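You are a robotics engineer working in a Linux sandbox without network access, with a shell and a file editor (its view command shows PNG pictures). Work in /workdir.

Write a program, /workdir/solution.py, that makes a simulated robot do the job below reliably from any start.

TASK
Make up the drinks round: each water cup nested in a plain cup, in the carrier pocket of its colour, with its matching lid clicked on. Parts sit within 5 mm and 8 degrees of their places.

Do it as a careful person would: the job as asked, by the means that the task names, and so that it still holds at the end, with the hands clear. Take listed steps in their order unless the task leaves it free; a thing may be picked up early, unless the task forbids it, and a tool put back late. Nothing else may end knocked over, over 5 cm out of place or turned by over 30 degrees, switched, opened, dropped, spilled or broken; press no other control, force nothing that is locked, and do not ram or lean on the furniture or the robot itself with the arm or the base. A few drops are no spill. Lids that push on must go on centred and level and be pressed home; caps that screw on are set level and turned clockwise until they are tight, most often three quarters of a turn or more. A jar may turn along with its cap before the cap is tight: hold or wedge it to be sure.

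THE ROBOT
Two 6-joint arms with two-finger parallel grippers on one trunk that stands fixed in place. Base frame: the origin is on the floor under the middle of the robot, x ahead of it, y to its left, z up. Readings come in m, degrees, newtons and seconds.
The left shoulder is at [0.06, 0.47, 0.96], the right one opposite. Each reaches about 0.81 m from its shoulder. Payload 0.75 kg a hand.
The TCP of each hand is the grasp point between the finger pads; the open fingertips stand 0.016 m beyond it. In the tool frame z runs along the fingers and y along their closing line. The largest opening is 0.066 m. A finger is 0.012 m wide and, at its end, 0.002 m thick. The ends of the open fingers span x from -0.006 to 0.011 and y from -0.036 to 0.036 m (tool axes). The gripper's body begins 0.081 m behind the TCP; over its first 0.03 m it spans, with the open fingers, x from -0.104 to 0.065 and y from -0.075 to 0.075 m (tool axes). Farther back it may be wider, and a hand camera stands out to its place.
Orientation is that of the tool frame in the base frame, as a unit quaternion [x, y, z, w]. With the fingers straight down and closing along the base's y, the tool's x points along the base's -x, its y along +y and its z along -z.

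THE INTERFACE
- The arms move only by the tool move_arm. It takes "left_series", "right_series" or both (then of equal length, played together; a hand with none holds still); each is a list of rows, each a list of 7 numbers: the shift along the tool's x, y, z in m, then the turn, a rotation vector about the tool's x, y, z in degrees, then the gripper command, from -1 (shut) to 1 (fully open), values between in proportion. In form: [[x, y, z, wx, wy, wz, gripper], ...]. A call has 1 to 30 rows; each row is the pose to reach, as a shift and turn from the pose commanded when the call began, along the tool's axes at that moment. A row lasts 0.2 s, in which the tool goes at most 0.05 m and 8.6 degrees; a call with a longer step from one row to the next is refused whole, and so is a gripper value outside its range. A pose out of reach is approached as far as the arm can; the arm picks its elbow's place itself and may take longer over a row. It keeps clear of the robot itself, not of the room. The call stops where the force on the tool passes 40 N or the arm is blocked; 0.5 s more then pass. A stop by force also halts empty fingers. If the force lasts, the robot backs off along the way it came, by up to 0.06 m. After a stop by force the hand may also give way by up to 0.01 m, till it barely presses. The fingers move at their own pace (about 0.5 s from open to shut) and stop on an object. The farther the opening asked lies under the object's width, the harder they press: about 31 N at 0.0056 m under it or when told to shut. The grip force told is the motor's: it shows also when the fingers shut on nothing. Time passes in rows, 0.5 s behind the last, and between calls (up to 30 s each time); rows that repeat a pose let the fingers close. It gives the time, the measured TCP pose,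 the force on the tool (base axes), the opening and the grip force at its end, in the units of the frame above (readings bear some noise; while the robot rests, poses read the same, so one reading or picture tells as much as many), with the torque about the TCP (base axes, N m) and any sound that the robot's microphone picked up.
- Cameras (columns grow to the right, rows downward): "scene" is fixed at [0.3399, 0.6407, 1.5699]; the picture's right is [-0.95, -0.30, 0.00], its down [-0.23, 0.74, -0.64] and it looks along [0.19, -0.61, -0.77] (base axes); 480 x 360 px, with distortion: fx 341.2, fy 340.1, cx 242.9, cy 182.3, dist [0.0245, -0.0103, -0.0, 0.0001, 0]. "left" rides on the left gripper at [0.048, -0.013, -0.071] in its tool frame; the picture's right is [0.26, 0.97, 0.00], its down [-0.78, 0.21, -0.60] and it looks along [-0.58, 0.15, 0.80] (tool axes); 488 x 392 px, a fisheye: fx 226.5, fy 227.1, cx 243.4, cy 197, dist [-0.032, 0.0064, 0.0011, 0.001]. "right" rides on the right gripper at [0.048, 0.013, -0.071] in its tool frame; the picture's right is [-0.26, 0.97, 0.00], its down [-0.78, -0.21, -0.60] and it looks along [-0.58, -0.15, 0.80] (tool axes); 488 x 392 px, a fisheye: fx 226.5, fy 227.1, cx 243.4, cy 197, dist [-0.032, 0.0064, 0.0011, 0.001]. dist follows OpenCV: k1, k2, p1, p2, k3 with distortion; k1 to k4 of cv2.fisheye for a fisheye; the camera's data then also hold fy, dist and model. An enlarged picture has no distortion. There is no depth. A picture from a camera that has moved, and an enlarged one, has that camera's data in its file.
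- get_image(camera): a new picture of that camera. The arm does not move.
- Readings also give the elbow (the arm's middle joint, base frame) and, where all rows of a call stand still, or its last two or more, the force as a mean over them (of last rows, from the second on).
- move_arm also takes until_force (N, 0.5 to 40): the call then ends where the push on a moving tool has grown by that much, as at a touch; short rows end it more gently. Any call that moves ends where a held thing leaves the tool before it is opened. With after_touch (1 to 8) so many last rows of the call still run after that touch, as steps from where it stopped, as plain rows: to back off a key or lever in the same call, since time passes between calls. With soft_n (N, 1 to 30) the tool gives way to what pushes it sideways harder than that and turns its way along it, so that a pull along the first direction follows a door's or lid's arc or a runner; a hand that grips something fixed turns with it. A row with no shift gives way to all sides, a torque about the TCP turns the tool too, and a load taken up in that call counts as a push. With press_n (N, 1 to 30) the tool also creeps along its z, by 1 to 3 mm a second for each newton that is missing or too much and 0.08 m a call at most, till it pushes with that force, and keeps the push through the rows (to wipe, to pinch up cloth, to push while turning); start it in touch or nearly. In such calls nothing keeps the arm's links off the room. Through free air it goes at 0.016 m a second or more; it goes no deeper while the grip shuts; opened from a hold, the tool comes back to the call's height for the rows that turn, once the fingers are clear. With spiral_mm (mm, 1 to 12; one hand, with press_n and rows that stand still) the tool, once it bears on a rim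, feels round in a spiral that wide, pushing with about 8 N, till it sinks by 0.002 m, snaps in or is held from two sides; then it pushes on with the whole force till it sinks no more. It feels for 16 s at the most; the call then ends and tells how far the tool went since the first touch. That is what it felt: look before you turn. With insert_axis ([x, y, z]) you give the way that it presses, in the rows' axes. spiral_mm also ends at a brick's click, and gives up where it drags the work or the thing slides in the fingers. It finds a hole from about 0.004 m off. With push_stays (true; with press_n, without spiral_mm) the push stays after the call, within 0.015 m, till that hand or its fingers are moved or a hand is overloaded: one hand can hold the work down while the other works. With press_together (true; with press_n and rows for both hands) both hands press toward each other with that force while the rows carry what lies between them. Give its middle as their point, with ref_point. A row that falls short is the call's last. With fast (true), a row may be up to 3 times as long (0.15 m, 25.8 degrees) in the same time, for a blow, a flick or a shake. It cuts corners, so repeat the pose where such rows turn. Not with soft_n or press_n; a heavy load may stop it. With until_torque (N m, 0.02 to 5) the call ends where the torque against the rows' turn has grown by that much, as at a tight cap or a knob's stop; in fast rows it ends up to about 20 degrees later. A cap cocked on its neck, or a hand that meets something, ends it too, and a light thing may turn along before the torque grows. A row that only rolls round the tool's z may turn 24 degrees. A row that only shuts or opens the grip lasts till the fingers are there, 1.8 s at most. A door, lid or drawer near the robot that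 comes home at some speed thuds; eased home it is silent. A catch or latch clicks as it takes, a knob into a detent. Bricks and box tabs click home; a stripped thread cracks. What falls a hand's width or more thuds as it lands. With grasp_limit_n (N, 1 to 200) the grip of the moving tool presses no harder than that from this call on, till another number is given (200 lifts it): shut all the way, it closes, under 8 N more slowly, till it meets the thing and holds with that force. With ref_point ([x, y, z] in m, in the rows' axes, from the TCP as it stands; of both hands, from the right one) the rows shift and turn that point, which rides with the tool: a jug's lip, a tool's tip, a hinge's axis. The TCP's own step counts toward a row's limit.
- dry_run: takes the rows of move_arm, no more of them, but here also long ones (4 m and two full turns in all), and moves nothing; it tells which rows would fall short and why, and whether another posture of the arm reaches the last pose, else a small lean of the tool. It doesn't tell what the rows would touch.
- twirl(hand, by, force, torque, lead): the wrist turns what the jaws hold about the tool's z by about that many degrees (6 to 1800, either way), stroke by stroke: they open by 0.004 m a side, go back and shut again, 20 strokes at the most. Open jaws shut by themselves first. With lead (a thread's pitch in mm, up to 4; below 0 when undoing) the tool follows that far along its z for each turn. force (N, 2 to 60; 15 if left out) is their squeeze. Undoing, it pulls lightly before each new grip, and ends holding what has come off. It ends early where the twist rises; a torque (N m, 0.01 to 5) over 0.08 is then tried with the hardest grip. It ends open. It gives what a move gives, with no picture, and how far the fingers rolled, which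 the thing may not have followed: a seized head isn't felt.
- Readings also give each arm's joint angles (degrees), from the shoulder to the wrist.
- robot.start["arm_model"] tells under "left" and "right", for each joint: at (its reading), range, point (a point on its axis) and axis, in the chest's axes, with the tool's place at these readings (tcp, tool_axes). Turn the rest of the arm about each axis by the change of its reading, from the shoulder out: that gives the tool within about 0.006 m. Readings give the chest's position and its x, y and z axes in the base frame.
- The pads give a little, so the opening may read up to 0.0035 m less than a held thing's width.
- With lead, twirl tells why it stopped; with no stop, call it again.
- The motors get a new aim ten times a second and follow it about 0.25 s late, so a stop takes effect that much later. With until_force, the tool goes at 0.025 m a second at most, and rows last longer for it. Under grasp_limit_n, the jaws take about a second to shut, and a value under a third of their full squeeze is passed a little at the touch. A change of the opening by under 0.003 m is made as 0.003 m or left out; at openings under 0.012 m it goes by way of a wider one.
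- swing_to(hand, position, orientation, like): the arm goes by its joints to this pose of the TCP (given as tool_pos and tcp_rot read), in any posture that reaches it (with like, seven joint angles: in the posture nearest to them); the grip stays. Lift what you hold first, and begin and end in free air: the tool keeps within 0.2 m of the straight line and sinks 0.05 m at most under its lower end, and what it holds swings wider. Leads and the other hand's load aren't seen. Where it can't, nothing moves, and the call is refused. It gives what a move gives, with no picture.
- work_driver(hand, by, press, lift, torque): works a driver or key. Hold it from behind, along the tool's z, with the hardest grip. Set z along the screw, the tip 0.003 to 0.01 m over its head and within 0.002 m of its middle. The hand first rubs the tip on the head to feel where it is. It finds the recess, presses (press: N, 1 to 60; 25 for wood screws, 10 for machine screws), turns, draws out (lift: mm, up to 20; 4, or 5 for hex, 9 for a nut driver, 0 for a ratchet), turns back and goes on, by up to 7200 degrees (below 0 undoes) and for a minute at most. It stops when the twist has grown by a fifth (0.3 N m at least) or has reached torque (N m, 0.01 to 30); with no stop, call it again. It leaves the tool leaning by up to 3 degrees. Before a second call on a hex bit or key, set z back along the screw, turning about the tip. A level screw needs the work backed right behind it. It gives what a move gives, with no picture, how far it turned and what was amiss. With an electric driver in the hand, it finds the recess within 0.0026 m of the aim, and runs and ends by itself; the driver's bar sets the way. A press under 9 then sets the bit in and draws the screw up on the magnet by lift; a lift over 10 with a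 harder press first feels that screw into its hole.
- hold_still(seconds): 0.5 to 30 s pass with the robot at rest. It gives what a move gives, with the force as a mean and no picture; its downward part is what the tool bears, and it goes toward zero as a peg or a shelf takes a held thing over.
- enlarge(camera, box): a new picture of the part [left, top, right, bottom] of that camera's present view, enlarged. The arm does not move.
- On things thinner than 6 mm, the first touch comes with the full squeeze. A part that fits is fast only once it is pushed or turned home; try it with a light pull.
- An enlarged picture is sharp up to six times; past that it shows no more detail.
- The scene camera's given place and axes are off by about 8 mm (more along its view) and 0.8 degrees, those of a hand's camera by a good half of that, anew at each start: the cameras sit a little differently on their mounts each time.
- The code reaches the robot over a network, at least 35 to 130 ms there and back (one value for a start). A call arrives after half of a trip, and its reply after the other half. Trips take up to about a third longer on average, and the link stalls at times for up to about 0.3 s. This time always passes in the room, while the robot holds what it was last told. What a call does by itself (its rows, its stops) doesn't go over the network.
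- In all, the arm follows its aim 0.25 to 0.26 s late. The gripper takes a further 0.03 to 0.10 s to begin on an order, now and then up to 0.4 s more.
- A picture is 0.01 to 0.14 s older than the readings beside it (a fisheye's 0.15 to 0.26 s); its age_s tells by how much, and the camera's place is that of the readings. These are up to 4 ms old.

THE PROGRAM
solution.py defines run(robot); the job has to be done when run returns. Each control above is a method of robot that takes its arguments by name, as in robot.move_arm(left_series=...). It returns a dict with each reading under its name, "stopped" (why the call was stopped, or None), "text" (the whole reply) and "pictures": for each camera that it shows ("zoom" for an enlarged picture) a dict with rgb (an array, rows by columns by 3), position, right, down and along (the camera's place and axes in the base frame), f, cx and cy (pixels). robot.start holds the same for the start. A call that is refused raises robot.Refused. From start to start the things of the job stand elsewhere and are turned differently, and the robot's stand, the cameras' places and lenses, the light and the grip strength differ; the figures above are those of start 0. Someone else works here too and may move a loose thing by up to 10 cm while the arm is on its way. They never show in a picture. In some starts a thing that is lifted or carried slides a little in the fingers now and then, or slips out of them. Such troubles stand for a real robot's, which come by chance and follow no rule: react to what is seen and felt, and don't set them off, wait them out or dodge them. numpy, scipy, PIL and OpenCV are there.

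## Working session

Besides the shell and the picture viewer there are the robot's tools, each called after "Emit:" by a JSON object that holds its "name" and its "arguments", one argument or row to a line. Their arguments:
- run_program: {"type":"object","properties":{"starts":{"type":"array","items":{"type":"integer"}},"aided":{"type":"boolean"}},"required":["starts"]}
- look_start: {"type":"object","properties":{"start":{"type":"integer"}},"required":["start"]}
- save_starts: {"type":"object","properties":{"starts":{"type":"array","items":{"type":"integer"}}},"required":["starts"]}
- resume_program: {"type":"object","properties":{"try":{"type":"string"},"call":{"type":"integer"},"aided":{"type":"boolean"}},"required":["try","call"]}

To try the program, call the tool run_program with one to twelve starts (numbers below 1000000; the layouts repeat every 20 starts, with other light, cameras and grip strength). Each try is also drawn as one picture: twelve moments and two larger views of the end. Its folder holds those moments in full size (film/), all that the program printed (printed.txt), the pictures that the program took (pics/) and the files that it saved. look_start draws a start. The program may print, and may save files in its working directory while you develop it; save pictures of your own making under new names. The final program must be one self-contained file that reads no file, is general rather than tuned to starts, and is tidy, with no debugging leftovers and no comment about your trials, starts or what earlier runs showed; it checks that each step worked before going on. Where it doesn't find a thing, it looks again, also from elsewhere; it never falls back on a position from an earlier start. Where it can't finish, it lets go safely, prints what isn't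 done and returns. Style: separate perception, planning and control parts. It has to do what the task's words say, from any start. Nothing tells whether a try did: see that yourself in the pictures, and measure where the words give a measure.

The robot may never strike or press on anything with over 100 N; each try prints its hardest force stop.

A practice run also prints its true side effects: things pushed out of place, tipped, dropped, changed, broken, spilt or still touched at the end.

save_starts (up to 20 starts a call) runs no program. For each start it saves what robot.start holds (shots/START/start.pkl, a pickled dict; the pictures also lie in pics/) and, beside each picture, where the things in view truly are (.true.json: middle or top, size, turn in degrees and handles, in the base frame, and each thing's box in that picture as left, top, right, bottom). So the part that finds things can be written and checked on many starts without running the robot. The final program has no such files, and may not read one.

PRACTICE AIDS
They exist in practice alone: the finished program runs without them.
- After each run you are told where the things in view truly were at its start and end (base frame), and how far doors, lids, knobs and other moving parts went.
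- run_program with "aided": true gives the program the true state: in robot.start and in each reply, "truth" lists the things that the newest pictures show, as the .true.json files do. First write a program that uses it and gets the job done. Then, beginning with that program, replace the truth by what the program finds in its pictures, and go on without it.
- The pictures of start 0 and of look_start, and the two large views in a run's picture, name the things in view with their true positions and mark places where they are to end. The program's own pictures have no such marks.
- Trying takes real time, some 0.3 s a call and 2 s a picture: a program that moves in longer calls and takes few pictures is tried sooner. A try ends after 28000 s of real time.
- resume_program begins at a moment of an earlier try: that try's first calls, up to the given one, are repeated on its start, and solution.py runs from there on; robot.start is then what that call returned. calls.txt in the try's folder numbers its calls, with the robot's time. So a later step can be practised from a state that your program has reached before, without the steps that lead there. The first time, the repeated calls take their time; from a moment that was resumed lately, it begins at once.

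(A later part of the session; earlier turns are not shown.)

```bash
cd /workdir; cat src/50_job.py
```

```text
# ======================================================================================
# The job: one transfer after another, each checked before the next begins
# ======================================================================================

# Places at which the carrier is looked for, and places around it at which the parts are.
FIRST_VIEWS = ((0.52, 0.02), (0.50, 0.12), (0.50, -0.1), (0.44, 0.0), (0.60, 0.0), (0.4, 0.15),
               (0.4, -0.15), (0.6, 0.15), (0.6, -0.15))
SURVEY = np.array([(-0.06, -0.28), (-0.15, -0.1), (-0.15, 0.1), (-0.06, 0.28), (-0.14, 0.36),
                   (0.04, 0.18), (0.04, -0.18), (-0.14, -0.36), (0.04, -0.38), (0.0, 0.0),
                   (-0.2, 0.0), (0.04, 0.38)])
AROUND = np.array([(0.0, 0.0), (-0.07, 0.07), (-0.07, -0.07), (0.07, 0.0)])
# Tolerances across, in height and in lean.
ROUGH = np.array([0.0015, 0.004, 1.5 * DEG])
CLOSE = np.array([0.0012, 0.002, 1.5 * DEG])
EXACT = np.array([0.0008, 0.0015, 1.2 * DEG])
PRESS_FORCES = (2, 5, 8, 11, 14, 18)
MOST_STEPS, MOST_FAILURES = 100, 9  # in all, and for one part


class Job:
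    def __init__(self, robot):
        self.troubles = (Setback, robot.Refused)
        self.scene = Scene({hand: Chain(robot.start, hand) for hand in HANDS})
        self.arms = {hand: Arm(robot, hand, self.scene.bodies[hand]) for hand in HANDS}
        self.out = set(HANDS)  # the hands that are not parked
        self.pick = None  # the transfer under way
        self.unfound = []  # the parts that the last survey left missing
        self.failures = np.zeros((len(CORNERS), len(LAYERS) + 1), int)  # by pocket and layer

    @property
    def holder(self):
        return next((arm for arm in self.arms.values() if arm.held), None)

    @property
    def missing(self):
        return self.scene.missing([self.holder.held] if self.holder else [])

    # ---- looking

    def look(self, arm):
        view = arm.view()
        self.scene.begin(view)
        view.aim()
        if arm.held and not self.check_hold(arm, view):
            raise Setback(f"the {arm.held} is not in the fingers as it should be")
        self.scene.observe(view)

    def check_hold(self, arm, view):
        """Measure how the part lies in the fingers.  Returns whether it shows there."""
        thing = arm.held
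        spread = np.r_[[0.003] * 3, 4 * DEG, 4 * DEG, 0.01 * DEG]
        starts = np.outer([0, -0.007, -0.014], UP)
        if not seek_thing(view.picture, thing, spread, self.scene.stacked, starts):
            return False
        if thing.kind == "lid":
            read_sip_hole(view.picture, thing, [])
        arm.grip = thing.pose.inverse() @ view.tool
        return True

    def sight(self, arm, mark):
        """Take a picture, and make sure that the thing `mark` is still where the map has it."""
        self.look(arm)
        if mark is None:
            return
        if mark not in self.scene.located:
            raise Setback(f"the {mark} has moved")
        if mark.match is not None and mark.match < DOUBTFUL:
            self.scene.forget(mark)
            raise Setback(f"the {mark} does not show where it should")

    def look_at(self, hand, place):
        arm = self.use(hand)
        arm.grip = Pose([0, 0, 0])
        arm.travel(viewpoint(arm.chain, place))
        self.look(arm)

    def find_carrier(self):
        """Line both cameras up by the carrier.  Returns whether that has been done."""
        for hand, body in self.scene.bodies.items():
            for place in FIRST_VIEWS:
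                if not body.aligned:
                    self.attempt(self.look_at, hand, place)
        return all(body.aligned for body in self.scene.bodies.values())

    def survey(self, shift=(0, 0)):
        """Look about till every part is on the map, first where parts were last seen."""
        scene = self.scene
        free = [arm for arm in self.arms.values() if not arm.held]
        places = [place[:2] + offset for offset in AROUND for place in scene.vacated[-3:]]
        for place in [*places, *(scene.carrier.pose.p[:2] + SURVEY + shift)]:
            if self.missing:
                arm = min(free, key=lambda arm: np.linalg.norm(arm.chain.shoulder[:2] - place))
                self.look_at(arm.hand, place)
        scene.vacated, self.unfound = [], self.missing

    # ---- moving

    def use(self, hand):
        """Clear the way for one arm."""
        for other in self.out - {hand}:
            self.park(self.arms[other])
        self.out.add(hand)
        return self.arms[hand]

    def park(self, arm):
        if arm.held:
            tilt = math.acos(-arm.grip.R[2, 2])
        else:
            arm.grip, tilt = Pose([0, 0, 0]), 10 * DEG
        arm.travel(parking(arm.chain, tilt) @ arm.grip.inverse())
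        self.out.discard(arm.hand)

    def hover(self, arm, goal):
        """Go over everything else to the place above `goal`."""
        arm.travel(Pose([*goal.p[:2], carrying_height(self.scene)], goal.R))

    def steer(self, arm, mark, goal, height, tolerance):
        """Bring the frame to `height` over `goal()`, which goes by the thing `mark`, and see
        that it is there."""
        for _ in range(4):
            aim = goal().shifted(height * UP)
            arm.settle(aim, tolerance)
            self.sight(arm, mark)
            seen = goal().shifted(height * UP)
            if np.linalg.norm(seen.p - aim.p) > 0.012:
                raise Setback(f"the {mark} has moved")
            if (arm.miss(seen) < 1.3 * tolerance).all():
                return
        if (arm.miss(seen) > 2.5 * tolerance).any():
            raise Setback(f"the {arm.hand} hand does not come to rest over the {mark or 'tray'}")

    # ---- one transfer

    def take(self, pick):
        arm, thing, scene = self.use(pick.hand), pick.thing, self.scene
        arm.grip, arm.fingers, yaw = pick.grip, open_width(thing), thing.pose.yaw

        def goal():
            if thing not in scene.parts_for(pick.pocket):
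                raise Setback(f"the {thing} is not the part to be taken next")
            return Pose(thing.pose.p).spun(yaw)

        self.hover(arm, goal())
        scene.allow_slide(thing, 0.002)
        self.sight(arm, thing)
        grip = thing.pose.inverse() @ goal() @ pick.grip
        if not Planner(scene, thing, pick.pocket).allows(pick.hand, grip):
            raise Setback(f"the {thing} cannot be taken as planned")
        self.steer(arm, thing, goal, 0.024, ROUGH)
        self.steer(arm, thing, goal, 0, CLOSE)
        arm.set_fingers(*closing(thing))
        if not arm.gripping:
            scene.forget(thing)
            raise Setback(f"the fingers have missed the {thing}")
        pick.origin = goal()
        arm.grip = thing.pose.inverse() @ arm.body.tool(arm.q)[0]
        arm.held, thing.pinch = thing, arm.grip.R[:, 1]
        thing.squeeze = max(0, 1 - (arm.opening + PAD_GIVE) / thing.width)
        scene.remove(thing)
        arm.rise(carrying_height(scene))
        self.look(arm)

    def deliver(self, pick):
        arm, thing, scene = self.use(pick.hand), pick.thing, self.scene
        if str(thing) != str(scene.next_part(pick.pocket)):
            raise Setback(f"the pocket is not ready for the {thing}")
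        placing = Planner(scene, thing, pick.pocket).placing(arm.hand, arm.grip)
        if placing is None:
            self.put_back(pick)
            raise Setback(f"the {thing} cannot be delivered as it is held")
        if placing.spot:
            self.set_down(arm, placing.spot.spun(placing.spin))
            return
        stack = scene.stacks[pick.pocket]
        layer, mark = len(stack), stack[-1] if stack else scene.carrier

        def goal():
            if len(stack) != layer:
                raise Setback(f"the {mark} does not sit in its place")
            return scene.seat(pick.pocket, layer).spun(placing.spin)

        self.hover(arm, goal())
        scene.allow_slide(scene.carrier, 0.002)
        self.sight(arm, mark)
        if thing.kind == "cup":
            self.nest(arm, mark, goal)
        else:
            self.press(arm, mark, goal)
        self.let_go(arm, goal(), stack)
        if thing not in stack:
            raise Setback(f"the {thing} does not sit in its place")

    def nest(self, arm, mark, goal):
        """Lower the held cup into the pocket or the cup `mark`."""
        self.steer(arm, mark, goal, mark.top[2] - goal().p[2] + 0.008, ROUGH)
        down = goal().shifted(release_height(arm.held, arm.grip) * UP)
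        arm.settle(down.shifted(0.005 * UP), ROUGH * [1.2, 0.75, 1])
        arm.lower(down)
        if (arm.miss(down) > 3 * CLOSE * [1.5, 1, 1]).any():
            raise Setback(f"the {arm.held} does not go into the {mark}")

    def press(self, arm, mark, goal):
        """Centre the held lid on the cup `mark`, and press harder and harder till it clicks."""
        clicks = arm.clicks
        outward = unit((goal().p - arm.chain.shoulder) * [1, 1, 0])  # a push draws the hand inward
        for forces in (PRESS_FORCES[:-1], PRESS_FORCES):
            self.steer(arm, mark, goal, 0.009, CLOSE)
            arm.settle(goal().shifted(0.0052 * UP + 0.001 * outward), EXACT)
            centred = arm.q
            for force in (*forces, 0):
                arm.push(centred, force)
                if arm.clicks > clicks:
                    arm.held.clicked = True
                    return
        raise Setback(f"the {arm.held} does not click")

    def set_down(self, arm, spot):
        """Stand the held part on the tray, from where it can be taken by another grip."""
        self.hover(arm, spot)
        self.steer(arm, None, lambda: spot, 0.012, 2 * ROUGH)
        arm.settle(spot, ROUGH * [2, 0.4, 1])
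        self.let_go(arm, spot)

    def put_back(self, pick):
        """Stand the held part where it was taken from."""
        arm = self.use(pick.hand)
        spot = Pose(pick.origin.p).spun((pick.origin @ pick.grip @ arm.grip.inverse()).yaw)
        self.hover(arm, spot)
        arm.reach(spot)
        self.let_go(arm, spot)

    def let_go(self, arm, pose, stack=None):
        thing, scene = arm.held, self.scene
        arm.release(open_width(thing))
        arm.held, thing.pose, thing.pinch = None, pose, np.zeros(3)
        scene.add(thing, scene.ON_TRAY if pose.p[2] < TRAY_Z + 0.002 else scene.IN_CARRIER)
        if stack is not None:
            stack.append(thing)
        arm.rise(carrying_height(scene))
        self.look(arm)

    # ---- the whole round

    def open_pockets(self):
        """The pockets to be filled next: one layer is finished before the next is begun."""
        layers = {pocket: len(stack) for pocket, stack in enumerate(self.scene.stacks)
                  if len(stack) in LAYERS and self.failures[pocket].max() < MOST_FAILURES}
        return [pocket for pocket in layers if layers[pocket] == min(layers.values())]

    def step(self):
        """Do the next thing that is to be done.  Returns False when there is none."""
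        if not self.find_carrier():
            return False
        if self.missing not in ([], self.unfound):
            self.survey()
        if "carrier" in self.missing:
            self.survey((0.04, 0.05))
            return "carrier" not in self.missing
        if self.holder:
            self.deliver(self.pick)
            self.pick = None
            return True
        pockets = self.open_pockets()
        self.pick = next_pick(self.scene, pockets)
        if self.pick:
            self.take(self.pick)
        elif pockets:
            self.failures[pockets] += MOST_FAILURES // 3
            self.survey(0.05 * ring(3)[self.failures[pockets].max() // 3 % 3, :2])
        return bool(pockets)

    def recover(self):
        """After a setback, bring the hands clear, with nothing in them that is not held well."""
        pick, scene = self.pick, self.scene
        for hand in sorted(self.out):
            arm = self.arms[hand]
            if pick and not arm.held and arm.fingers < open_width(pick.thing):
                arm.set_fingers(open_width(pick.thing))
            arm.rise(carrying_height(scene))
            if arm.held and not (arm.gripping or self.check_hold(arm, arm.view())):
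                scene.vacated.append(arm.frame.p)
                arm.held = None
        if pick:
            layer = len(scene.stacks[pick.pocket])
            self.failures[pick.pocket, layer] += 1
            if self.holder and (self.failures[pick.pocket, layer] % 3 == 0
                                or str(pick.thing) != str(scene.next_part(pick.pocket))):
                self.put_back(pick)

    def attempt(self, action, *arguments):
        """Run an action.  Returns its result, or the trouble that ended it."""
        try:
            return action(*arguments)
        except self.troubles as trouble:
            print(f"Setback: {trouble}")
            return trouble

    def carry_out(self):
        outcome = True
        for _ in range(MOST_STEPS):
            outcome = self.attempt(self.recover if isinstance(outcome, Exception) else self.step)
            if outcome is False:
                break
        self.withdraw()
        self.report()

    def withdraw(self):
        """Leave nothing in the hands, and take them away from the work."""
        for _ in range(3):
            self.pick = self.pick if self.holder else None
            if self.holder:
                self.attempt(self.put_back, self.pick)
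            outcomes = [self.attempt(self.recover)]
            outcomes += [self.attempt(self.park, self.arms[hand]) for hand in sorted(self.out)]
            if not self.holder and not any(outcomes):
                return

    def report(self):
        scene = self.scene
        if "carrier" in self.missing:
            print("Not done: the carrier was not found.")
            return
        undone = [f"the {part_of_stack(colour, layer)} of the {colour} pocket"
                  for pocket, (colour, stack) in enumerate(zip(scene.carrier.colour, scene.stacks))
                  for layer in LAYERS
                  if layer >= len(stack) or not scene.sits_in(stack[layer], pocket, layer)]
        print(f"Not done: {', '.join(undone)}." if undone else "The round is made up.")


def run(robot):
    Job(robot).carry_out()
```

```bash
cd /workdir; cat src/20_scene.py; cat dev/ed.py; cat dev/build.py
```

```text
# ======================================================================================
# Perception, second part: the map of the scene, and where the hands truly are in it
# ======================================================================================

class Sighting(Edges):
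    """The pixels at which some points of a thing were found, as a measurement."""

    def __init__(self, picture, points, pixels):
        self.points = np.repeat(points, 2, axis=0)
        self.offsets = (pixels - picture.pixels(points)).ravel()
        self.weights = np.full(len(self.points), 30.0)
        self.slopes = picture.slopes(self.points, np.tile(np.eye(2), (len(points), 1)))


class Body:
    """Where one hand and its camera truly are, given the joint readings and their learnt errors."""

    # Standard deviations: joint offsets, shoulder place, tool offset, and play that comes and goes.
    PLAY = np.r_[[0.001] * 3, [0.2 * DEG] * 3]
    SPREAD = np.r_[np.array([0.7, 0.7, 0.7, 2.0, 1.5, 3.0]) * DEG, [0.002] * 3,
                   [0.0015] * 3, [0.3 * DEG] * 3, PLAY]

    def __init__(self, chain, slot):
        self.chain, self.slot = chain, slot
        self.errors = np.zeros(len(self.SPREAD))
        self.mount = None  # the camera in the tool frame
        self.aligned = False  # whether its camera has been lined up with the carrier
        self.last_view = None

    def tool(self, q):
        """The true pose of the tool, and how it depends on the errors."""
        pose, jacobian, _ = self.chain.forward(q + self.errors[:6])
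        by_errors = np.hstack([jacobian, np.eye(6)[:, :3], np.kron(np.eye(2), pose.R), np.eye(6)])
        return pose.moved(by_errors[:, 6:] @ self.errors[6:]), by_errors


@dataclass
class View:
    """A picture with the state of the hand that took it."""

    picture: Picture
    body: Body
    q: np.ndarray
    held: list

    @property
    def tool(self):
        return self.body.tool(self.q)[0]

    def aim(self):
        """Put the camera, and what the hand holds, where the hand is now believed to be."""
        camera = self.tool @ self.body.mount
        for thing in self.held:
            thing.pose = camera @ self.picture.pose.inverse() @ thing.pose
        self.picture.pose = camera

    def sees_well(self, thing):
        """Whether the thing is near enough, and seen steeply enough, to be judged."""
        sight = self.picture.pose.p - thing.top
        distance = np.linalg.norm(sight)
        return distance < 0.41 and sight[2] > (0.25 if distance < 0.15 else 0.5) * distance


class Scene:
    """The map: the things' poses and both arms' errors, kept by one Kalman filter."""

    RANGE = 0.42  # farther things are too small in a picture to be trusted
    ON_TRAY = np.r_[0.01, 0.01, 0.0002, 0.1 * DEG, 0.1 * DEG, 4 * DEG]
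    SOUGHT = ON_TRAY * [1, 1, 5, 5, 5, 1]
    IN_CARRIER = np.r_[0.002, 0.002, 0.003, 2 * DEG, 2 * DEG, 2 * DEG]
    WANDER = np.r_[0.0002, 0.0002, 0.00005, 0.03 * DEG, 0.03 * DEG, 0.1 * DEG]

    def __init__(self, chains):
        size = len(Body.SPREAD)
        self.bodies = {hand: Body(chains[hand], slice(i * size, (i + 1) * size))
                       for i, hand in enumerate(HANDS)}
        self.covariance = np.diag(np.tile(Body.SPREAD, 2) ** 2)
        self.things = []
        self.carrier = None
        self.carrier_lost = False
        self.stacks = [[] for _ in CORNERS]  # what sits in each pocket, from the bottom up
        self.footing = []  # places where things have stood, which are therefore on the tray
        self.vacated = []  # places from which things have gone unexpectedly

    # ---- book-keeping

    @property
    def stacked(self):
        return [thing for stack in self.stacks for thing in stack]

    @property
    def loose(self):
        return [t for t in self.things if t is not self.carrier and t not in self.stacked]

    @property
    def located(self):
        return self.loose if self.carrier_lost else self.things

    def missing(self, held=()):
        """The names of the parts whose place is not known."""
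        wanted = [str(part_of_stack(colour, layer)) for colour in COLOURS for layer in LAYERS]
        for name in map(str, [*self.things, *held]):
            if name in wanted:
                wanted.remove(name)
        if not self.carrier or self.carrier_lost or set(self.carrier.colour) != set(COLOURS):
            wanted.append("carrier")
        return wanted

    def add(self, thing, spread):
        size = len(self.covariance)
        self.covariance = np.pad(self.covariance, (0, 6))
        thing.slot = slice(size, size + 6)
        self.things.append(thing)
        self.loosen(thing, spread)

    def remove(self, thing):
        keep = np.delete(np.arange(len(self.covariance)), thing.slot)
        self.covariance = self.covariance[np.ix_(keep, keep)]
        for later in self.things[self.things.index(thing) + 1:]:
            later.slot = slice(later.slot.start - 6, later.slot.stop - 6)
        self.things.remove(thing)
        for stack in self.stacks:
            if thing in stack:
                stack.remove(thing)

    def loosen(self, thing, spread):
        self.covariance[thing.slot, thing.slot] += np.diag(np.asarray(spread) ** 2)

    def group(self, thing):
        """The thing, and all that slides along with it."""
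        return [thing] if thing in self.loose else [self.carrier] + self.stacked

    def allow_slide(self, thing, shift):
        """Allow for the thing having slid over the tray by about `shift`."""
        motions, group = np.zeros((len(self.covariance), 3)), self.group(thing)
        for member in group:
            motions[member.slot, :2] = np.eye(6)[:, :2] * shift
            swing = np.r_[np.cross(UP, member.pose.p - group[0].pose.p), UP]
            motions[member.slot, 2] = swing * shift / 0.1
        self.covariance += motions @ motions.T

    def slide(self, thing, pose):
        """Carry the thing's group over to where the thing has been seen."""
        change = standing(pose.p, pose.yaw) @ standing(thing.pose.p, thing.pose.yaw).inverse()
        for member in self.group(thing):
            member.pose = change @ member.pose
        self.allow_slide(thing, 0.005)

    def seat(self, pocket, layer):
        """The pose in which that layer of a pocket's stack belongs."""
        if layer == 0:
            return self.carrier.pose @ Pose(POCKET_OFFSET * CORNERS[pocket] + SEAT_HEIGHTS[0] * UP)
        # The leaflet shows the sip holes toward the green and yellow side.
        front = sum(CORNERS[self.carrier.colour.index(colour)] for colour in ("green", "yellow"))
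        seat = self.stacks[pocket][layer - 1].pose @ Pose(SEAT_HEIGHTS[layer] * UP)
        return seat.spun(bearing(self.carrier.pose.R @ front @ seat.R))

    def next_part(self, pocket):
        """The part that a pocket needs next, as it would sit there."""
        layer = len(self.stacks[pocket])
        return part_of_stack(self.carrier.colour[pocket], layer, self.seat(pocket, layer))

    def is_covered(self, thing):
        """Whether another part sits in or on the part."""
        offsets = np.array([other.pose.p - thing.pose.p for other in self.things])
        above = (np.linalg.norm(offsets[:, :2], axis=1) < 0.02) & (offsets[:, 2] > 0.004)
        return thing is not self.carrier and above.any()

    def parts_for(self, pocket):
        """The loose parts that would do for the pocket's next layer."""
        name = str(self.next_part(pocket))
        return [thing for thing in self.loose if str(thing) == name and not self.is_covered(thing)]

    def sits_in(self, thing, pocket, layer):
        """Whether the thing is down in that layer of the pocket, and upright."""
        x, y, z = (self.seat(pocket, 0).inverse() @ thing.pose.p)
        return (math.hypot(x, y) < 0.007 and abs(z - sum(SEAT_HEIGHTS[1:layer + 1])) < 0.005
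                and thing.pose.lean < 8 * DEG)

    # ---- the filter

    def begin(self, view):
        """Let the map and the hand's play loosen for what has passed since the last picture."""
        body, place = view.body, view.tool.p
        kept = 0.0
        if body.last_view is not None:
            kept = 0.9 * math.exp(-np.linalg.norm(place - body.last_view) / 0.15)
        play, body.last_view = slice(body.slot.stop - 6, body.slot.stop), place
        body.errors[-6:] *= kept
        self.covariance[play] *= kept
        self.covariance[:, play] *= kept
        self.covariance[play, play] += np.diag((1 - kept ** 2) * Body.PLAY ** 2)
        for thing in self.things:
            self.loosen(thing, self.WANDER)

    def _apply(self, view, step):
        for body in self.bodies.values():
            body.errors = body.errors + step[body.slot]
        for thing in self.things:
            thing.pose = thing.pose.moved(step[thing.slot])
        view.aim()

    def _update(self, view, measure, reaches):
        """Fit everything at once to what `measure(reach)` finds for each thing in the picture."""
        prior, so_far = np.linalg.inv(self.covariance), np.zeros(len(self.covariance))
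        for reach in reaches:
            tool, by_errors = view.body.tool(view.q)
            blocks, offsets, weights = [np.zeros((0, len(prior)))], [[]], [[]]
            for thing, edges in measure(reach):
                block = np.zeros((len(edges.points), len(prior)))
                block[:, thing.slot] = edges.jacobian(thing.pose.p)
                block[:, view.body.slot] = -edges.jacobian(tool.p) @ by_errors
                blocks.append(block)
                offsets.append(edges.offsets)
                weights.append(edges.weights)
            step, information = robust_step(np.vstack(blocks), np.concatenate(offsets),
                                            np.concatenate(weights), prior, so_far, reach)
            self._apply(view, step)
            so_far += step
        return so_far, information

    def align(self, view):
        """Line a hand's camera up for the first time, by the carrier."""
        seen = find_carrier(view.picture, [])
        if seen is None:
            return
        if self.carrier is None:
            self.carrier = Thing("carrier", seen.colour, standing(seen.pose.p, seen.pose.yaw))
            self.add(self.carrier, self.ON_TRAY * [3, 3, 1, 1, 1, 2])
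        corners = CARRIER_HALF * CORNERS + CARRIER_HEIGHT * UP
        pixels = view.picture.pixels(self._carrier_pose(seen) @ corners)

        def measure(_):
            yield self.carrier, Sighting(view.picture, self.carrier.pose @ corners, pixels)

        self._update(view, measure, (60, 20, 4))
        view.body.aligned = True

    def _carrier_pose(self, seen):
        """The pose of a sighting of the carrier, turned so that its colours agree with the map."""
        def agreement(quarters):
            colours = seen.colour[quarters:] + seen.colour[:quarters]
            same = sum(1 if a == b else -1 for a, b in zip(colours, self.carrier.colour) if a and b)
            turned_by = seen.pose.yaw + quarters * math.pi / 2 - self.carrier.pose.yaw
            return same + math.cos(turned_by) / 4

        return seen.pose.spun(max(range(4), key=agreement) * math.pi / 2)

    def track(self, view):
        """Refine the map by the picture.  Returns the things that it does not bear out."""
        picture, doubted = view.picture, []
        near = [t for t in self.located if np.linalg.norm(t.top - picture.pose.p) < self.RANGE]

        def measure(reach):
            for thing in near:
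                outline = visible_outline(picture, thing, self.located + view.held)
                if thing not in doubted and len(outline.rows):
                    yield thing, Edges(picture, outline, reach)

        for thing in self.things:
            thing.match = None
        while True:
            so_far, information = self._update(view, measure, (9, 7, 5, 4, 3, 3))
            failed = []
            for thing, edges in list(measure(3)):
                thing.match = edges.match(20)
                if edges.match(5) is not None and edges.match(5) < DOUBTFUL:
                    failed.append(thing)
            if not failed:
                self.covariance = np.linalg.inv(information)
                return doubted
            self._apply(view, -so_far)
            doubted += failed

    def follow_up(self, view, doubted):
        """Look near its old place for each thing in doubt, and give up those that have gone."""
        shifted, covered = False, list(filter(self.is_covered, doubted))
        for thing in sorted(doubted, key=lambda thing: thing is not self.carrier):
            raised = thing in self.stacked or thing.pose.p[2] > TRAY_Z + 0.003
            if (thing in covered or thing.match is None or not view.sees_well(thing)
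                    or (raised and self.carrier in doubted)):
                continue
            before, gone = thing.pose, thing.match < REFUTED
            others = [t for t in self.located if raised or t not in self.group(thing)] + view.held
            found = seek_thing(view.picture, thing, 2 * self.IN_CARRIER if raised else self.SOUGHT,
                               others)
            shifted |= found
            if found and raised:
                self.loosen(thing, self.IN_CARRIER)
            elif found:
                seen, thing.pose = thing.pose, before
                self.slide(thing, seen)
            elif gone and not thing.clicked:
                self.forget(thing)
        return shifted

    def forget(self, thing):
        """Note that the thing is no longer where the map has it."""
        self.vacated.append(thing.pose.p)
        if thing is self.carrier:
            self.carrier_lost = True
        elif thing in self.things:
            self.remove(thing)

    def discover(self, view):
        """Search the picture for parts that the map lacks.  Returns whether it found any."""
        picture, missing, count = view.picture, self.missing(view.held), len(self.located)
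        if self.carrier_lost:
            seen = find_carrier(picture, self.located + view.held)
            if seen is None:
                return False
            self.slide(self.carrier, self._carrier_pose(seen))
            self.carrier_lost = False
        candidates = []
        if any(name.endswith("cup") for name in missing):
            candidates += cup_candidates(picture, self.things + view.held)
        if any(name.endswith("lid") for name in missing):
            colours = [colour for colour in COLOURS if f"{colour} lid" in missing]
            candidates += lid_candidates(picture, self.things + view.held, colours)
        for thing in candidates:
            if (view.sees_well(thing) and self._is_free(thing)
                    and fit_thing(picture, thing, self.SOUGHT, self.things + view.held) > CERTAIN):
                thing.pose = standing(thing.pose.p)
                self.add(thing, self.ON_TRAY)
                self.footing.append(thing.pose.p[:2])
        return len(self.located) > count

    def search_pockets(self, view):
        """A missing part may have come to rest in or on its own pocket.  Returns whether so."""
        count = len(self.things)
        for pocket, stack in enumerate(self.stacks):
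            missing = self.missing(view.held)
            if len(stack) == len(LAYERS) or "carrier" in missing:
                continue
            thing = self.next_part(pocket)
            seat, others = thing.pose.p, self.things + view.held
            if (str(thing) in missing and view.sees_well(thing)
                    and seek_thing(view.picture, thing, 2 * self.IN_CARRIER, others)
                    and thing.match > CERTAIN and thing.pose.p[2] > seat[2] - 0.004):
                self.add(thing, self.IN_CARRIER)
        return len(self.things) > count

    def _is_free(self, thing):
        """Whether the map has room for a new thing of this kind at this place."""
        if np.abs(self.carrier.pose.inverse() @ thing.pose.p)[:2].max() < CARRIER_HALF + 0.015:
            return False
        return not any(np.linalg.norm((thing.pose.p - other.pose.p)[:2]) < 0.05
                       or (thing.kind == "lid" and str(other) == str(thing))
                       for other in self.loose)

    def observe(self, view):
        """Bring the map up to date with one picture."""
        if not view.body.aligned:
            self.align(view)
        if not view.body.aligned:
            return
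        doubted = self.track(view)
        if self.search_pockets(view):
            doubted = self.track(view)
        shifted = self.follow_up(view, doubted)
        if (self.missing(view.held) and self.discover(view)) or shifted:
            self.track(view)
        for thing in self.located:
            if thing.match is not None and thing.match > CONFIRMED:
                read = read_sip_hole if thing.kind == "lid" else read_colour
                read(view.picture, thing, self.located + view.held)
        self.review_stacks()

    def review_stacks(self):
        """Count a cup to a stack exactly while it is seen to sit there."""
        for pocket, stack in enumerate(self.stacks):
            layer = len(stack)
            if stack and not (stack[-1].clicked or self.sits_in(stack[-1], pocket, layer - 1)):
                stack.pop()
            elif layer < LAYERS[-1] and self.carrier in self.located:
                name = str(self.next_part(pocket))
                stack += [thing for thing in self.loose
                          if str(thing) == name and self.sits_in(thing, pocket, layer)][:1]


def sub(p,*pairs):
    import glob
    p=glob.glob('/workdir/src/'+p+'*')[0] if p[0].isdigit() else '/workdir/dev/'+p;s=open(p).read()
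    for a,b in zip(pairs[::2],pairs[1::2]):
        assert s.count(a)==1,(p,a,s.count(a));s=s.replace(a,b)
    open(p,'w').write(s)
def cut(p,a,b,new):
    import glob
    p=glob.glob('/workdir/src/'+p+'*')[0] if p[0].isdigit() else '/workdir/dev/'+p;s=open(p).read()
    assert s.count(a)==1,(a,s.count(a));i=s.index(a);j=s.index(b,i) if b else len(s)
    open(p,'w').write(s[:i]+new+s[j:])
import sys,glob
s=''.join(open(f).read() for f in sorted(glob.glob('/workdir/src/*.py')))
if sys.argv[1:2]!=['final']:
    s+=open('/workdir/dev/wrap.py').read()
    if len(sys.argv)==2: s+=open(sys.argv[1]).read()
    if len(sys.argv)>2: s+='RESUME = (%r, %s)\n'%(sys.argv[1],sys.argv[2])
    if len(sys.argv)>3: s+=open(sys.argv[3]).read()
compile(s,'solution.py','exec');open('/workdir/solution.py','w').write(s);print(len(s.splitlines()),'lines')
```

```bash
cd /workdir; cat src/10_perception.py
```

```text
# ======================================================================================
# Perception, first part: pictures, the outlines of things, fitting them and finding them
# ======================================================================================

CHANNELS = ("white", "light", "dark") + COLOURS
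HUES = {"red": 0, "yellow": 44, "green": 135, "blue": 218}
# Shares of an outline's points that lie on edges in the picture.
CERTAIN, CONFIRMED, DOUBTFUL, REFUTED = 0.72, 0.55, 0.4, 0.3


class Picture:
    """One picture of a hand camera, with the camera's pose as it is believed to be."""

    def __init__(self, data):
        self.focal = np.array([data["f"], data["fy"]])
        self.centre = np.array([data["cx"], data["cy"]])
        self.distortion = data["dist"]
        axes = np.array([data["right"], data["down"], data["along"]]).T
        self.pose = Pose(data["position"], Rotation.from_matrix(axes).as_matrix())
        rgb = cv2.GaussianBlur(np.asarray(data["rgb"], np.float32), (0, 0), 0.7)
        self.rgb = rgb * (150 / max(np.percentile(rgb.mean(2), 85), 20)).astype(np.float32)
        r, g, b = cv2.split(self.rgb)
        # Each channel falls from the inside of its kind of outline to the outside.
        self.channels = [self.rgb.min(2), self.rgb.mean(2), -self.rgb.max(2),
                         r - 1.4 * g, 1.5 * (g - r), b - r, (r + g) / 2 - 1.5 * b]
        rows, columns = np.indices(r.shape)
        self.clear = np.hypot(columns - self.centre[0], rows - self.centre[1]) < 1.03 * data["f"]
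        self.clear[:4] = self.clear[-4:] = self.clear[:, :4] = self.clear[:, -4:] = False

    def pixels(self, points):
        local = (points - self.pose.p) @ self.pose.R
        radius = np.hypot(local[..., 0], local[..., 1]) + 1e-12
        angle = np.minimum(np.arctan2(radius, local[..., 2]), 1.6)
        bent = angle * np.polyval([*self.distortion[::-1], 1], angle ** 2)
        return local[..., :2] * (bent / radius)[..., None] * self.focal + self.centre

    def slopes(self, points, normals):
        """How fast the points' pixels move along `normals` as the points move along x, y, z."""
        here = self.pixels(points)
        return np.stack([((self.pixels(points + step) - here) * normals).sum(1)
                         for step in np.eye(3) * 1e-5], 1) / 1e-5

    @staticmethod
    def sample(image, pixels):
        grid = np.atleast_3d(pixels[None] if pixels.ndim == 2 else pixels).astype(np.float32)
        values = cv2.remap(image, grid, None, cv2.INTER_LINEAR, borderMode=cv2.BORDER_REPLICATE)
        return values[0] if pixels.ndim == 2 else values

    def is_clear(self, pixels):
        index = np.rint(np.clip(pixels, 0, np.array(self.clear.shape[::-1]) - 1)).astype(int)
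        return self.clear[index[..., 1], index[..., 0]]

    def mask_fingers(self, tool, opening):
        covered = np.zeros(self.clear.shape, np.uint8)
        blade = np.array([TIP_FRONT, TIP_BACK, FINGER_HEEL, FINGER_KNEE])
        for side in (-1, 1):
            for corners in (blade, np.vstack([blade[2:], FINGER_ROOT])):
                hull = self.pixels(tool @ on_finger(corners, side, opening))
                cv2.fillConvexPoly(covered, cv2.convexHull(np.rint(hull).astype(np.int32)), 1)
        self.clear &= cv2.dilate(covered, np.ones((9, 9), np.uint8)) == 0

    def shades_at(self, points):
        return self.sample(self.rgb, self.pixels(points))


def colour_labels(rgb):
    """For each colour of the parts, and for the tray, where a float image shows it."""
    hue, saturation, value = cv2.split(cv2.cvtColor(rgb, cv2.COLOR_RGB2HSV))

    def near(middle, spread):
        return (np.abs((hue - middle + 180) % 360 - 180) < spread) & (value > 14)

    return {"red": near(HUES["red"] - 4, 14) & (saturation > 0.5),
            "yellow": near(HUES["yellow"], 14) & (saturation > 0.62),
            "green": near(HUES["green"], 40) & (saturation > 0.3),
            "blue": near(HUES["blue"], 25) & (saturation > 0.42),
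            "white": (saturation < 0.33) & (value > 30),
            "tray": near(18, 16) & (saturation > 0.2) & (saturation < 0.62)}


def main_colour(shades):
    """The colour that these samples show; None if there is no clear answer.  A label or a glint
    is white too, so white takes more evidence than the other colours."""
    shares = {colour: mask.mean() for colour, mask in colour_labels(shades[None]).items()}
    best = max(COLOURS, key=shares.get)
    if shares[best] > 0.3:
        return best
    return "white" if len(shades) >= 36 and shares["white"] > 0.9 and shares[best] < 0.03 else None


class Outline:
    """Points on visible edges, each with the edge's direction, its outward side and channel."""

    def __init__(self):
        self.rows = np.zeros((0, 13))

    def add(self, points, along, outward, channel, spacing, keep=True, spread=0.0, any_change=0.0):
        """`spread`: by how many pixels blur pushes this kind of edge outward.  `any_change`: how
        much a change of colour in any sense counts, for edges that depend on light and backdrop."""
        rows = np.empty((len(points), 13))
        rows[:, :3], rows[:, 3:6], rows[:, 6:9] = points, along, outward
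        rows[:, 9:] = CHANNELS.index(channel), spacing, spread, any_change
        self.rows = np.vstack([self.rows, rows[np.broadcast_to(keep, len(rows))]])

    def add_disc(self, centre, radius, channel, count, side=1):
        radial = ring(count)
        self.add(centre + radius * radial, np.cross(UP, radial), side * radial, channel,
                 2 * math.pi * radius / count)

    def add_ridge(self, eye, radius, height, below, above, channel, keep=True, any_change=0.0):
        """Where a circle between two faces, with these (outward, upward) normals, is a horizon."""
        radial = ring(56)
        points, along = radius * radial + height * UP, np.cross(UP, radial)
        sight = unit(eye - points)
        first, second = (radial * face[0] + UP * face[1] for face in (below, above))
        outward = np.cross(along, sight)
        outward *= np.sign((outward * (first + second)).sum(1))[:, None]
        horizon = (first * sight).sum(1) * (second * sight).sum(1) < 0
        keep = keep(points) if callable(keep) else keep
        self.add(points, along, outward, channel, 2 * math.pi * radius / 56, horizon & keep,
                 any_change=any_change)

    def place(self, pose):
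        self.rows[:, :9] = (self.rows[:, :9].reshape(-1, 3) @ pose.R.T).reshape(-1, 9)
        self.rows[:, :3] += pose.p
        return self


def behind_cone(points, eye, low, high):
    """Which points an upright cone, from (radius, height) `low` to `high`, hides from `eye`."""
    sight = eye - points
    rise = np.where(np.abs(sight[:, 2]) < 1e-9, 1e-9, sight[:, 2])
    ends = np.sort([(low[1] - points[:, 2]) / rise, (high[1] - points[:, 2]) / rise], axis=0)
    enter, leave = np.maximum(ends[0], 0), np.minimum(ends[1], 1)
    flare = (high[0] - low[0]) / (high[1] - low[1])
    radius, growth = low[0] + flare * (points[:, 2] - low[1]), flare * sight[:, 2]
    a = (sight[:, :2] ** 2).sum(1) - growth ** 2
    b = (points[:, :2] * sight[:, :2]).sum(1) - radius * growth
    c = (points[:, :2] ** 2).sum(1) - radius ** 2
    t = np.array([enter, leave, np.clip(-b / np.maximum(a, 1e-12), enter, leave)])
    return (enter < leave) & ((a * t * t + 2 * b * t + c).min(0) < 0)


def behind(thing, points, eye):
    """Which points the thing, taken a little larger than it is, hides from `eye`."""
    points, eye = thing.local(points), thing.local(eye)
    if thing.kind == "cup":
        return behind_cone(points, eye, (CUP_FOOT + 0.001, -0.001), (CUP_MOUTH + 0.001, 0.063))
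    if thing.kind == "lid":
        return (behind_cone(points, eye, (LID_RADIUS + 0.001, -0.001), (LID_RADIUS, 0.007))
                | behind_cone(points, eye, (BOSS_RADIUS + 0.001, 0), (BOSS_RADIUS + 0.001, 0.018)))
    half = np.array([CARRIER_HALF + 0.002, CARRIER_HALF + 0.002, CARRIER_HEIGHT + 0.001])
    sight = np.where(np.abs(eye - points) < 1e-9, 1e-9, eye - points)
    enter, leave = np.sort([(-half - points) / sight, (half - points) / sight], axis=0)
    return np.maximum(enter.max(1), 0) < np.minimum(leave.min(1), 1)


def cup_outline(colour, eye):
    outline, radial = Outline(), ring(64)
    along, bead = np.cross(UP, radial), RIM_RADIUS * radial + (CUP_HEIGHT - RIM_BEAD) * UP
    outward = unit(np.cross(along, eye - bead))
    outward *= np.sign((outward * radial).sum(1))[:, None]
    outline.add(bead + RIM_BEAD * outward, along, outward, "white", 0.003, spread=0.4,
                any_change=0.3 if colour else 0.0)
    if colour is None:
        return outline

    def beside_rim(points):
        return ~behind_cone(points, eye, (0.0315, 0.059), (0.0315, CUP_HEIGHT))

    flare, shaded = (CUP_MOUTH - CUP_FOOT) / CUP_HEIGHT, 0.7 if colour == "white" else 0.0
    outline.add_ridge(eye, CUP_FOOT, 0, (0, -1), (1, -flare), colour, beside_rim, shaded)
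    cosine = (CUP_FOOT + flare * eye[2]) / max(np.hypot(*eye[:2]), 1e-6)
    if abs(cosine) < 0.95:
        for side in (-1, 1):
            out = turn(UP * (bearing(eye) + side * math.acos(cosine)))[:, 0]
            points = CUP_FOOT * out + np.outer(np.linspace(0.002, 0.058, 17), flare * out + UP)
            outline.add(points, flare * out + UP, out, colour, 0.0035, beside_rim(points),
                        any_change=shaded)
    return outline


def lid_outline(colour, eye):
    def beside_boss(points):
        return ~behind_cone(points, eye, (BOSS_RADIUS + 0.001, 0.007), (BOSS_RADIUS + 0.001, 0.018))

    def beside_flange(points):
        return ~behind_cone(3 * points - 2 * eye, eye, (0.0335, 0), (0.0315, FLANGE_HEIGHT))

    outline, shoulder = Outline(), (0.83, 0.55)
    outline.add_ridge(eye, LID_RADIUS, 0, (0, -1), (1, 0), colour, beside_boss)
    outline.add_ridge(eye, LID_RADIUS, SKIRT_HEIGHT, (1, 0), shoulder, colour, beside_boss)
    outline.add_ridge(eye, FLANGE_RADIUS, FLANGE_HEIGHT, shoulder, (0, 1), colour, beside_boss)
    outline.add_ridge(eye, BOSS_RADIUS, LID_HEIGHT, (1, 0), (0, 1), colour, beside_flange)
    radial = ring(48)
    points = BOSS_RADIUS * radial + LID_HEIGHT * UP
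    facing = (unit(eye - points) * radial).sum(1) > 0.15
    outline.add(points, np.cross(UP, radial), radial, "light", 0.003, facing, any_change=0.7)
    return outline


def carrier_outline(colours, eye):
    outline, top = Outline(), CARRIER_HEIGHT * UP
    if eye[2] < CARRIER_HEIGHT + 0.02:
        return outline
    for corner, colour, out in zip(CORNERS, colours, ring(4)):
        outline.add_disc(POCKET_OFFSET * corner + top, POCKET_RADIUS, "light", 36, side=-1)
        if colour:
            outline.add_disc(DOT_OFFSET * corner + top, DOT_RADIUS, colour, 18)
        along = np.cross(UP, out)
        points = CARRIER_HALF * (out + np.outer(np.linspace(-0.95, 0.95, 30), along)) + top
        outline.add(points, along, out, "light", 0.006)
    return outline


def finger_outline(opening):
    outline = Outline()
    for side in (-1, 1):
        front, back, heel, knee = on_finger(
            np.array([TIP_FRONT, TIP_BACK, FINGER_HEEL, FINGER_KNEE]), side, opening)
        slant = on_finger(np.array([0.0103, -0.0006, 0.0155]), side, opening)
        for start, end, inner, shares in ((front, back, heel, np.linspace(0.2, 0.8, 6)),
                                          (back, heel, knee, np.linspace(0.05, 0.95, 24)),
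                                          (slant, knee, heel, np.linspace(0.05, 0.9, 18))):
            points = start + np.outer(shares, end - start)
            outline.add(points, unit(end - start), unit(points - inner), "dark", 0.003)
    return outline


def visible_outline(picture, thing, others):
    eye = thing.local(picture.pose.p)
    draw = {"cup": cup_outline, "lid": lid_outline, "carrier": carrier_outline}[thing.kind]
    outline = draw(thing.colour, eye)
    outline.place(Pose(thing.pose.p, thing.pose.R @ thing.shape))
    outline.rows = outline.rows[picture.is_clear(picture.pixels(outline.rows[:, :3]))]
    for other in others:
        if other is not thing and len(outline.rows):
            outline.rows = outline.rows[~behind(other, outline.rows[:, :3], picture.pose.p)]
    return outline


class Edges:
    """For each point of an outline, the best edge in the picture within `reach` pixels."""

    def __init__(self, picture, outline, reach):
        rows = outline.rows
        self.points = rows[:, :3]
        pixels = picture.pixels(self.points)
        along = (picture.pixels(self.points + 1e-5 * rows[:, 3:6]) - pixels) / 1e-5
        outward = picture.pixels(self.points + 1e-5 * rows[:, 6:9]) - pixels
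        normals = unit(along[:, ::-1] * [1, -1])
        normals *= np.sign((normals * outward).sum(1))[:, None]
        steps = np.arange(-reach - 1, reach + 1.1, 0.5)
        lines = pixels[:, None] + normals[:, None] * steps[:, None]
        profiles = np.zeros(lines.shape[:2])
        for channel in np.unique(rows[:, 9]):
            chosen = rows[:, 9] == channel
            profiles[chosen] = picture.sample(picture.channels[int(channel)], lines[chosen])
        fall = (profiles[:, :-4] - profiles[:, 4:]) / 2
        chosen = rows[:, 12] > 0
        if chosen.any():
            colours = picture.sample(picture.rgb, lines[chosen])
            change = np.abs(colours[:, :-4] - colours[:, 4:]).max(2) / 2
            fall[chosen] = np.maximum(fall[chosen], rows[chosen, 12:] * change)
        before, here, after, steps = fall[:, :-2], fall[:, 1:-1], fall[:, 2:], steps[3:-3]
        peaks = (here >= before) & (here > after) & (here > 2.5)
        merit = peaks * np.sqrt(np.abs(here)) * np.exp(-(steps / reach) ** 2)
        best = np.arange(len(rows)), merit.argmax(1)
        a, b, c = before[best], here[best], after[best]
        self.offsets = steps[best[1]] + 0.25 * (a - c) / np.minimum(a - 2 * b + c, -1e-6)
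        self.found = merit[best] > 0
        self.offsets = np.where(self.found, self.offsets - rows[:, 11], 0)
        # Points that crowd together in the picture count for less.
        self.extents = np.minimum(np.linalg.norm(along, axis=1) * rows[:, 10] / 4, 1)
        self.weights = self.found * np.clip(b / 8, 0, 1) * self.extents
        self.slopes = picture.slopes(self.points, normals)

    def jacobian(self, origin):
        """How the points move along their normals under a twist about `origin`."""
        return np.hstack([self.slopes, np.cross(self.points - origin, self.slopes)])

    def match(self, least=12):
        """The share of the outline that lies on edges; None if too little of it is in view."""
        if self.extents.sum() < least:
            return None
        on_edge = self.found & (np.abs(self.offsets) < 1.2)
        return float(self.extents @ on_edge / self.extents.sum())


def robust_step(jacobian, offsets, weights, prior, so_far, reach):
    """One outlier-tolerant Gauss-Newton step, and the information that the estimate then has."""
    step, scale = np.zeros(len(prior)), max(reach / 4, 0.7)
    for _ in range(5):
        trust = weights / (1 + ((offsets - jacobian @ step) / scale) ** 2) / max(scale, 1) ** 2
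        information = prior + jacobian.T @ (jacobian * trust[:, None])
        step = np.linalg.solve(information, jacobian.T @ (trust * offsets) - prior @ so_far)
    return step, information


def fit_thing(picture, thing, spread, others=(), reaches=(8, 8, 5, 5, 3, 3, 3)):
    """Move one thing onto its edges, within the standard deviations `spread` of its twist.
    For a pinched thing, the squeeze is fitted too."""
    prior, so_far = np.diag(np.r_[spread, 0.02] ** -2.0), np.zeros(7)
    for reach in reaches:
        edges = Edges(picture, visible_outline(picture, thing, others), reach)
        line = thing.pose.R @ thing.pinch
        by_squeeze = (edges.slopes @ line) * ((thing.pose.p - edges.points) @ line)
        step, _ = robust_step(np.c_[edges.jacobian(thing.pose.p), by_squeeze], edges.offsets,
                              edges.weights, prior, so_far, reach)
        thing.pose, thing.squeeze = thing.pose.moved(step[:6]), thing.squeeze + step[6]
        so_far += step
    thing.match = Edges(picture, visible_outline(picture, thing, others), 3).match()
    return thing.match or 0.0


def fit_mount(picture, nominal, opening):
    """The camera's true pose in the tool frame, from the fingers' edges, and how well they fit."""
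    prior = np.diag(np.r_[[0.004] * 3, [0.2 * DEG] * 3] ** -2.0)
    outline, fits = finger_outline(opening), []
    for start in np.vstack([np.zeros(3), np.eye(3), -np.eye(3)]) * 0.008:
        picture.pose, so_far = nominal.shifted(start), np.r_[start, 0, 0, 0]
        for reach in (30, 30, 20, 20, 12, 12, 8, 5, 3, 3, 3):
            edges = Edges(picture, outline, reach)
            step, _ = robust_step(-edges.jacobian(picture.pose.p), edges.offsets, edges.weights,
                                  prior, so_far, reach)
            picture.pose, so_far = picture.pose.moved(step), so_far + step
        fits.append((picture.pose, Edges(picture, outline, 3).match() or 0.0))
    return max(fits, key=lambda fit: fit[1])


def seek_thing(picture, thing, spread, others, starts=((0, 0, 0),)):
    """Fit a thing that may have shifted, from each of the `starts`, and keep the best fit."""
    believed, fits = (thing.pose, thing.squeeze), []
    for start in starts:
        for reaches in ((8, 8, 5, 5, 3, 3, 3), (24, 24, 16, 16, 10, 8, 5, 3, 3)):
            thing.pose, thing.squeeze = believed[0].shifted(start), believed[1]
            match = fit_thing(picture, thing, spread, others, reaches)
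            if match > CERTAIN:
                return True
            fits.append((match, (thing.pose, thing.squeeze)))
    thing.match, best = max(fits, key=lambda fit: fit[0])
    thing.pose, thing.squeeze = best if thing.match >= CONFIRMED else believed
    return thing.match >= CONFIRMED


def in_sight(picture, points, others):
    seen = picture.is_clear(picture.pixels(points))
    for other in others:
        seen &= ~behind(other, points, picture.pose.p)
    return seen


def read_colour(picture, thing, others):
    """Note the colour of a cup's wall, or of the carrier's dots, where the picture shows it."""
    others = [other for other in others if other is not thing]
    if thing.kind == "carrier":
        for i, corner in enumerate(CORNERS):
            points = thing.pose @ (DOT_OFFSET * corner + CARRIER_HEIGHT * UP + 0.004 * ring(8))
            if thing.colour[i] is None and in_sight(picture, points, others).all():
                thing.colour[i] = main_colour(picture.shades_at(points))
    else:
        eye, radial = thing.pose.inverse() @ picture.pose.p, np.tile(ring(36), (6, 1))
        share = np.repeat(np.linspace(0.12, 0.85, 6), 36)[:, None]
        points = (CUP_FOOT + share * (CUP_MOUTH - CUP_FOOT)) * radial + share * CUP_HEIGHT * UP
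        facing = (unit(eye - points) * (radial - 0.125 * UP)).sum(1) > 0.17
        points = thing.pose @ points[facing]
        points = points[in_sight(picture, points, others)]
        if len(points) >= 20:
            thing.shades = np.vstack([thing.shades, picture.shades_at(points)])
            thing.colour = main_colour(thing.shades) or thing.colour


def read_sip_hole(picture, lid, others):
    """Turn the lid's frame so that its x axis points at the sip hole, if that shows."""
    radial = ring(120)
    rings = [lid.pose @ ((SIP_RADIUS + d) * radial + LID_HEIGHT * UP) for d in (-0.001, 0, 0.001)]
    seen = in_sight(picture, rings[1], [other for other in others if other is not lid])
    sight = (picture.pose.p - lid.top) @ lid.pose.R
    if seen.mean() < 0.5 or sight[2] < 0.2 * np.linalg.norm(sight):
        return
    light = picture.sample(picture.rgb, picture.pixels(np.array(rings))).max(2).mean(0)
    beside = np.minimum(np.roll(light, 8), np.roll(light, -8))
    dip = (1 - light / np.maximum(beside, 1)) * (seen & np.roll(seen, 8) & np.roll(seen, -8))
    hole = dip.argmax()
    if dip[hole] > 0.3:
        around = radial @ radial[hole] > math.cos(24 * DEG)
        darkness = np.maximum((light[hole] + beside[hole]) / 2 - light, 0)
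        lid.pose = lid.pose.spun(bearing(darkness[around] @ radial[around]))


class TopView:
    """The picture redrawn as seen from above on a level plane, for finding parts by template."""

    CELL, MARGIN = 0.0015, 90

    def __init__(self, picture, height, others):
        eye = picture.pose.p
        axis = np.arange(-0.36, 0.36, self.CELL)
        self.points = np.dstack(np.broadcast_arrays(eye[0] + axis[:, None], eye[1] + axis, height))
        self.picture, self.pixels = picture, picture.pixels(self.points)
        distance = np.hypot(axis[:, None], axis)
        self.seen = picture.is_clear(self.pixels) & (distance < 2.2 * (eye[2] - height))
        for other in others:
            self.seen[self.seen] = ~behind(other, self.points[self.seen], eye)

    def layer(self, image):
        """The image on the plane, with a border, and NaN where the plane is not in view."""
        values = np.where(self.seen, self.picture.sample(np.float32(image), self.pixels), np.nan)
        return self.bordered(values)

    def bordered(self, values):
        return np.pad(np.float32(values), self.MARGIN, constant_values=np.nan)

    def at(self, layer, offset):
        i, j = np.rint(offset[:2] / self.CELL).astype(int) + self.MARGIN
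        return layer[i:i + len(self.seen), j:j + len(self.seen)]

    @staticmethod
    def average(terms, least=0.55):
        """The mean of the terms that are in view, or NaN where too few of them are."""
        total, count, number = 0, 0, 0
        for term in terms:
            total, count, number = total + np.nan_to_num(term), count + ~np.isnan(term), number + 1
        return np.where(count >= least * number, total / np.maximum(count, 1), np.nan)

    def peaks(self, score, least, most):
        score = np.nan_to_num(score)
        for _ in range(most):
            index = np.unravel_index(score.argmax(), score.shape)
            if score[index] < least:
                return
            yield index
            score[np.linalg.norm(self.points - self.points[index], axis=2) < 0.03] = 0


def cup_candidates(picture, others):
    view = TopView(picture, TRAY_Z + CUP_HEIGHT - RIM_BEAD, others)
    white = view.layer(picture.channels[0])
    bead = view.layer(cv2.dilate(picture.channels[0], np.ones((2, 2), np.uint8)))
    score = view.average(
        np.clip(view.at(bead, RIM_RADIUS * out) - np.maximum(
            view.at(white, 0.0345 * out), view.at(white, 0.0245 * out) - 8), 0, 25) / 25
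        for out in ring(28))
    for index in view.peaks(score, 0.5, 10):
        yield Thing("cup", None, standing(view.points[index]))


def lid_candidates(picture, others, colours):
    view, labels = TopView(picture, TRAY_Z + 0.009, others), colour_labels(picture.rgb)
    tray = view.layer(labels["tray"])
    on_tray = view.average((view.at(tray, 0.048 * out) for out in ring(16)), 0.25) > 0.3
    for colour in colours:
        paint = view.layer(labels[colour])
        inside = view.average(view.at(paint, r * out) for r in (0.012, 0.027) for out in ring(12))
        outside = view.average((view.at(paint, 0.038 * out) for out in ring(16)), 0.4)
        score = cv2.blur(np.nan_to_num((inside - outside) * on_tray), (3, 3))
        for index in view.peaks(score, 0.6, 2):
            yield Thing("lid", colour, standing(view.points[index]))


def carrier_candidates(picture, others):
    view, labels = TopView(picture, TRAY_Z + CARRIER_HEIGHT, others), colour_labels(picture.rgb)
    light = view.layer(picture.channels[1])
    paint = view.layer(np.any([labels[colour] for colour in COLOURS], axis=0))

    def step(inside, outside):
        return np.clip(view.at(light, inside) - view.at(light, outside), 0, 15) / 15

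    dot = view.average(np.maximum(view.at(paint, 0.004 * out) - view.at(paint, 0.014 * out), 0)
                       for out in ring(8))
    dot = view.bordered(cv2.dilate(np.float32(np.nan_to_num(dot)), np.ones((5, 5), np.uint8)))
    pocket = view.average(step(0.033 * out, 0.025 * out) for out in ring(16))
    pocket = view.bordered(np.nan_to_num(pocket))
    yaws, scores = np.arange(0, 90, 3) * DEG, []
    for yaw in yaws:
        corners, sides = CORNERS @ turn(UP * yaw).T, ring(4) @ turn(UP * yaw).T
        score = sum(view.at(dot, DOT_OFFSET * corner) + view.at(pocket, POCKET_OFFSET * corner)
                    for corner in corners)
        border = view.average((step(0.089 * out + along, 0.099 * out + along) for out in sides
                               for along in np.outer((-0.06, 0, 0.06), np.cross(UP, out))), 0.3)
        scores.append(score + 2 * border)
    scores = np.nan_to_num(scores)
    for index in view.peaks(scores.max(0), 3.0, 3):
        yaw = yaws[scores[:, index[0], index[1]].argmax()]
        yield Thing("carrier", [None] * 4, standing(view.points[index], yaw))


def find_carrier(picture, others):
    """The carrier where it shows in the picture, or None."""
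    spread = np.r_[[0.01] * 3, 3 * DEG, 3 * DEG, 5 * DEG]
    for carrier in carrier_candidates(picture, others):
        match = fit_thing(picture, carrier, spread, others, (9, 9, 9, 7, 5, 5, 3, 3))
        read_colour(picture, carrier, others)
        if match > CONFIRMED and sum(colour is not None for colour in carrier.colour) >= 2:
            return carrier
    return None
```

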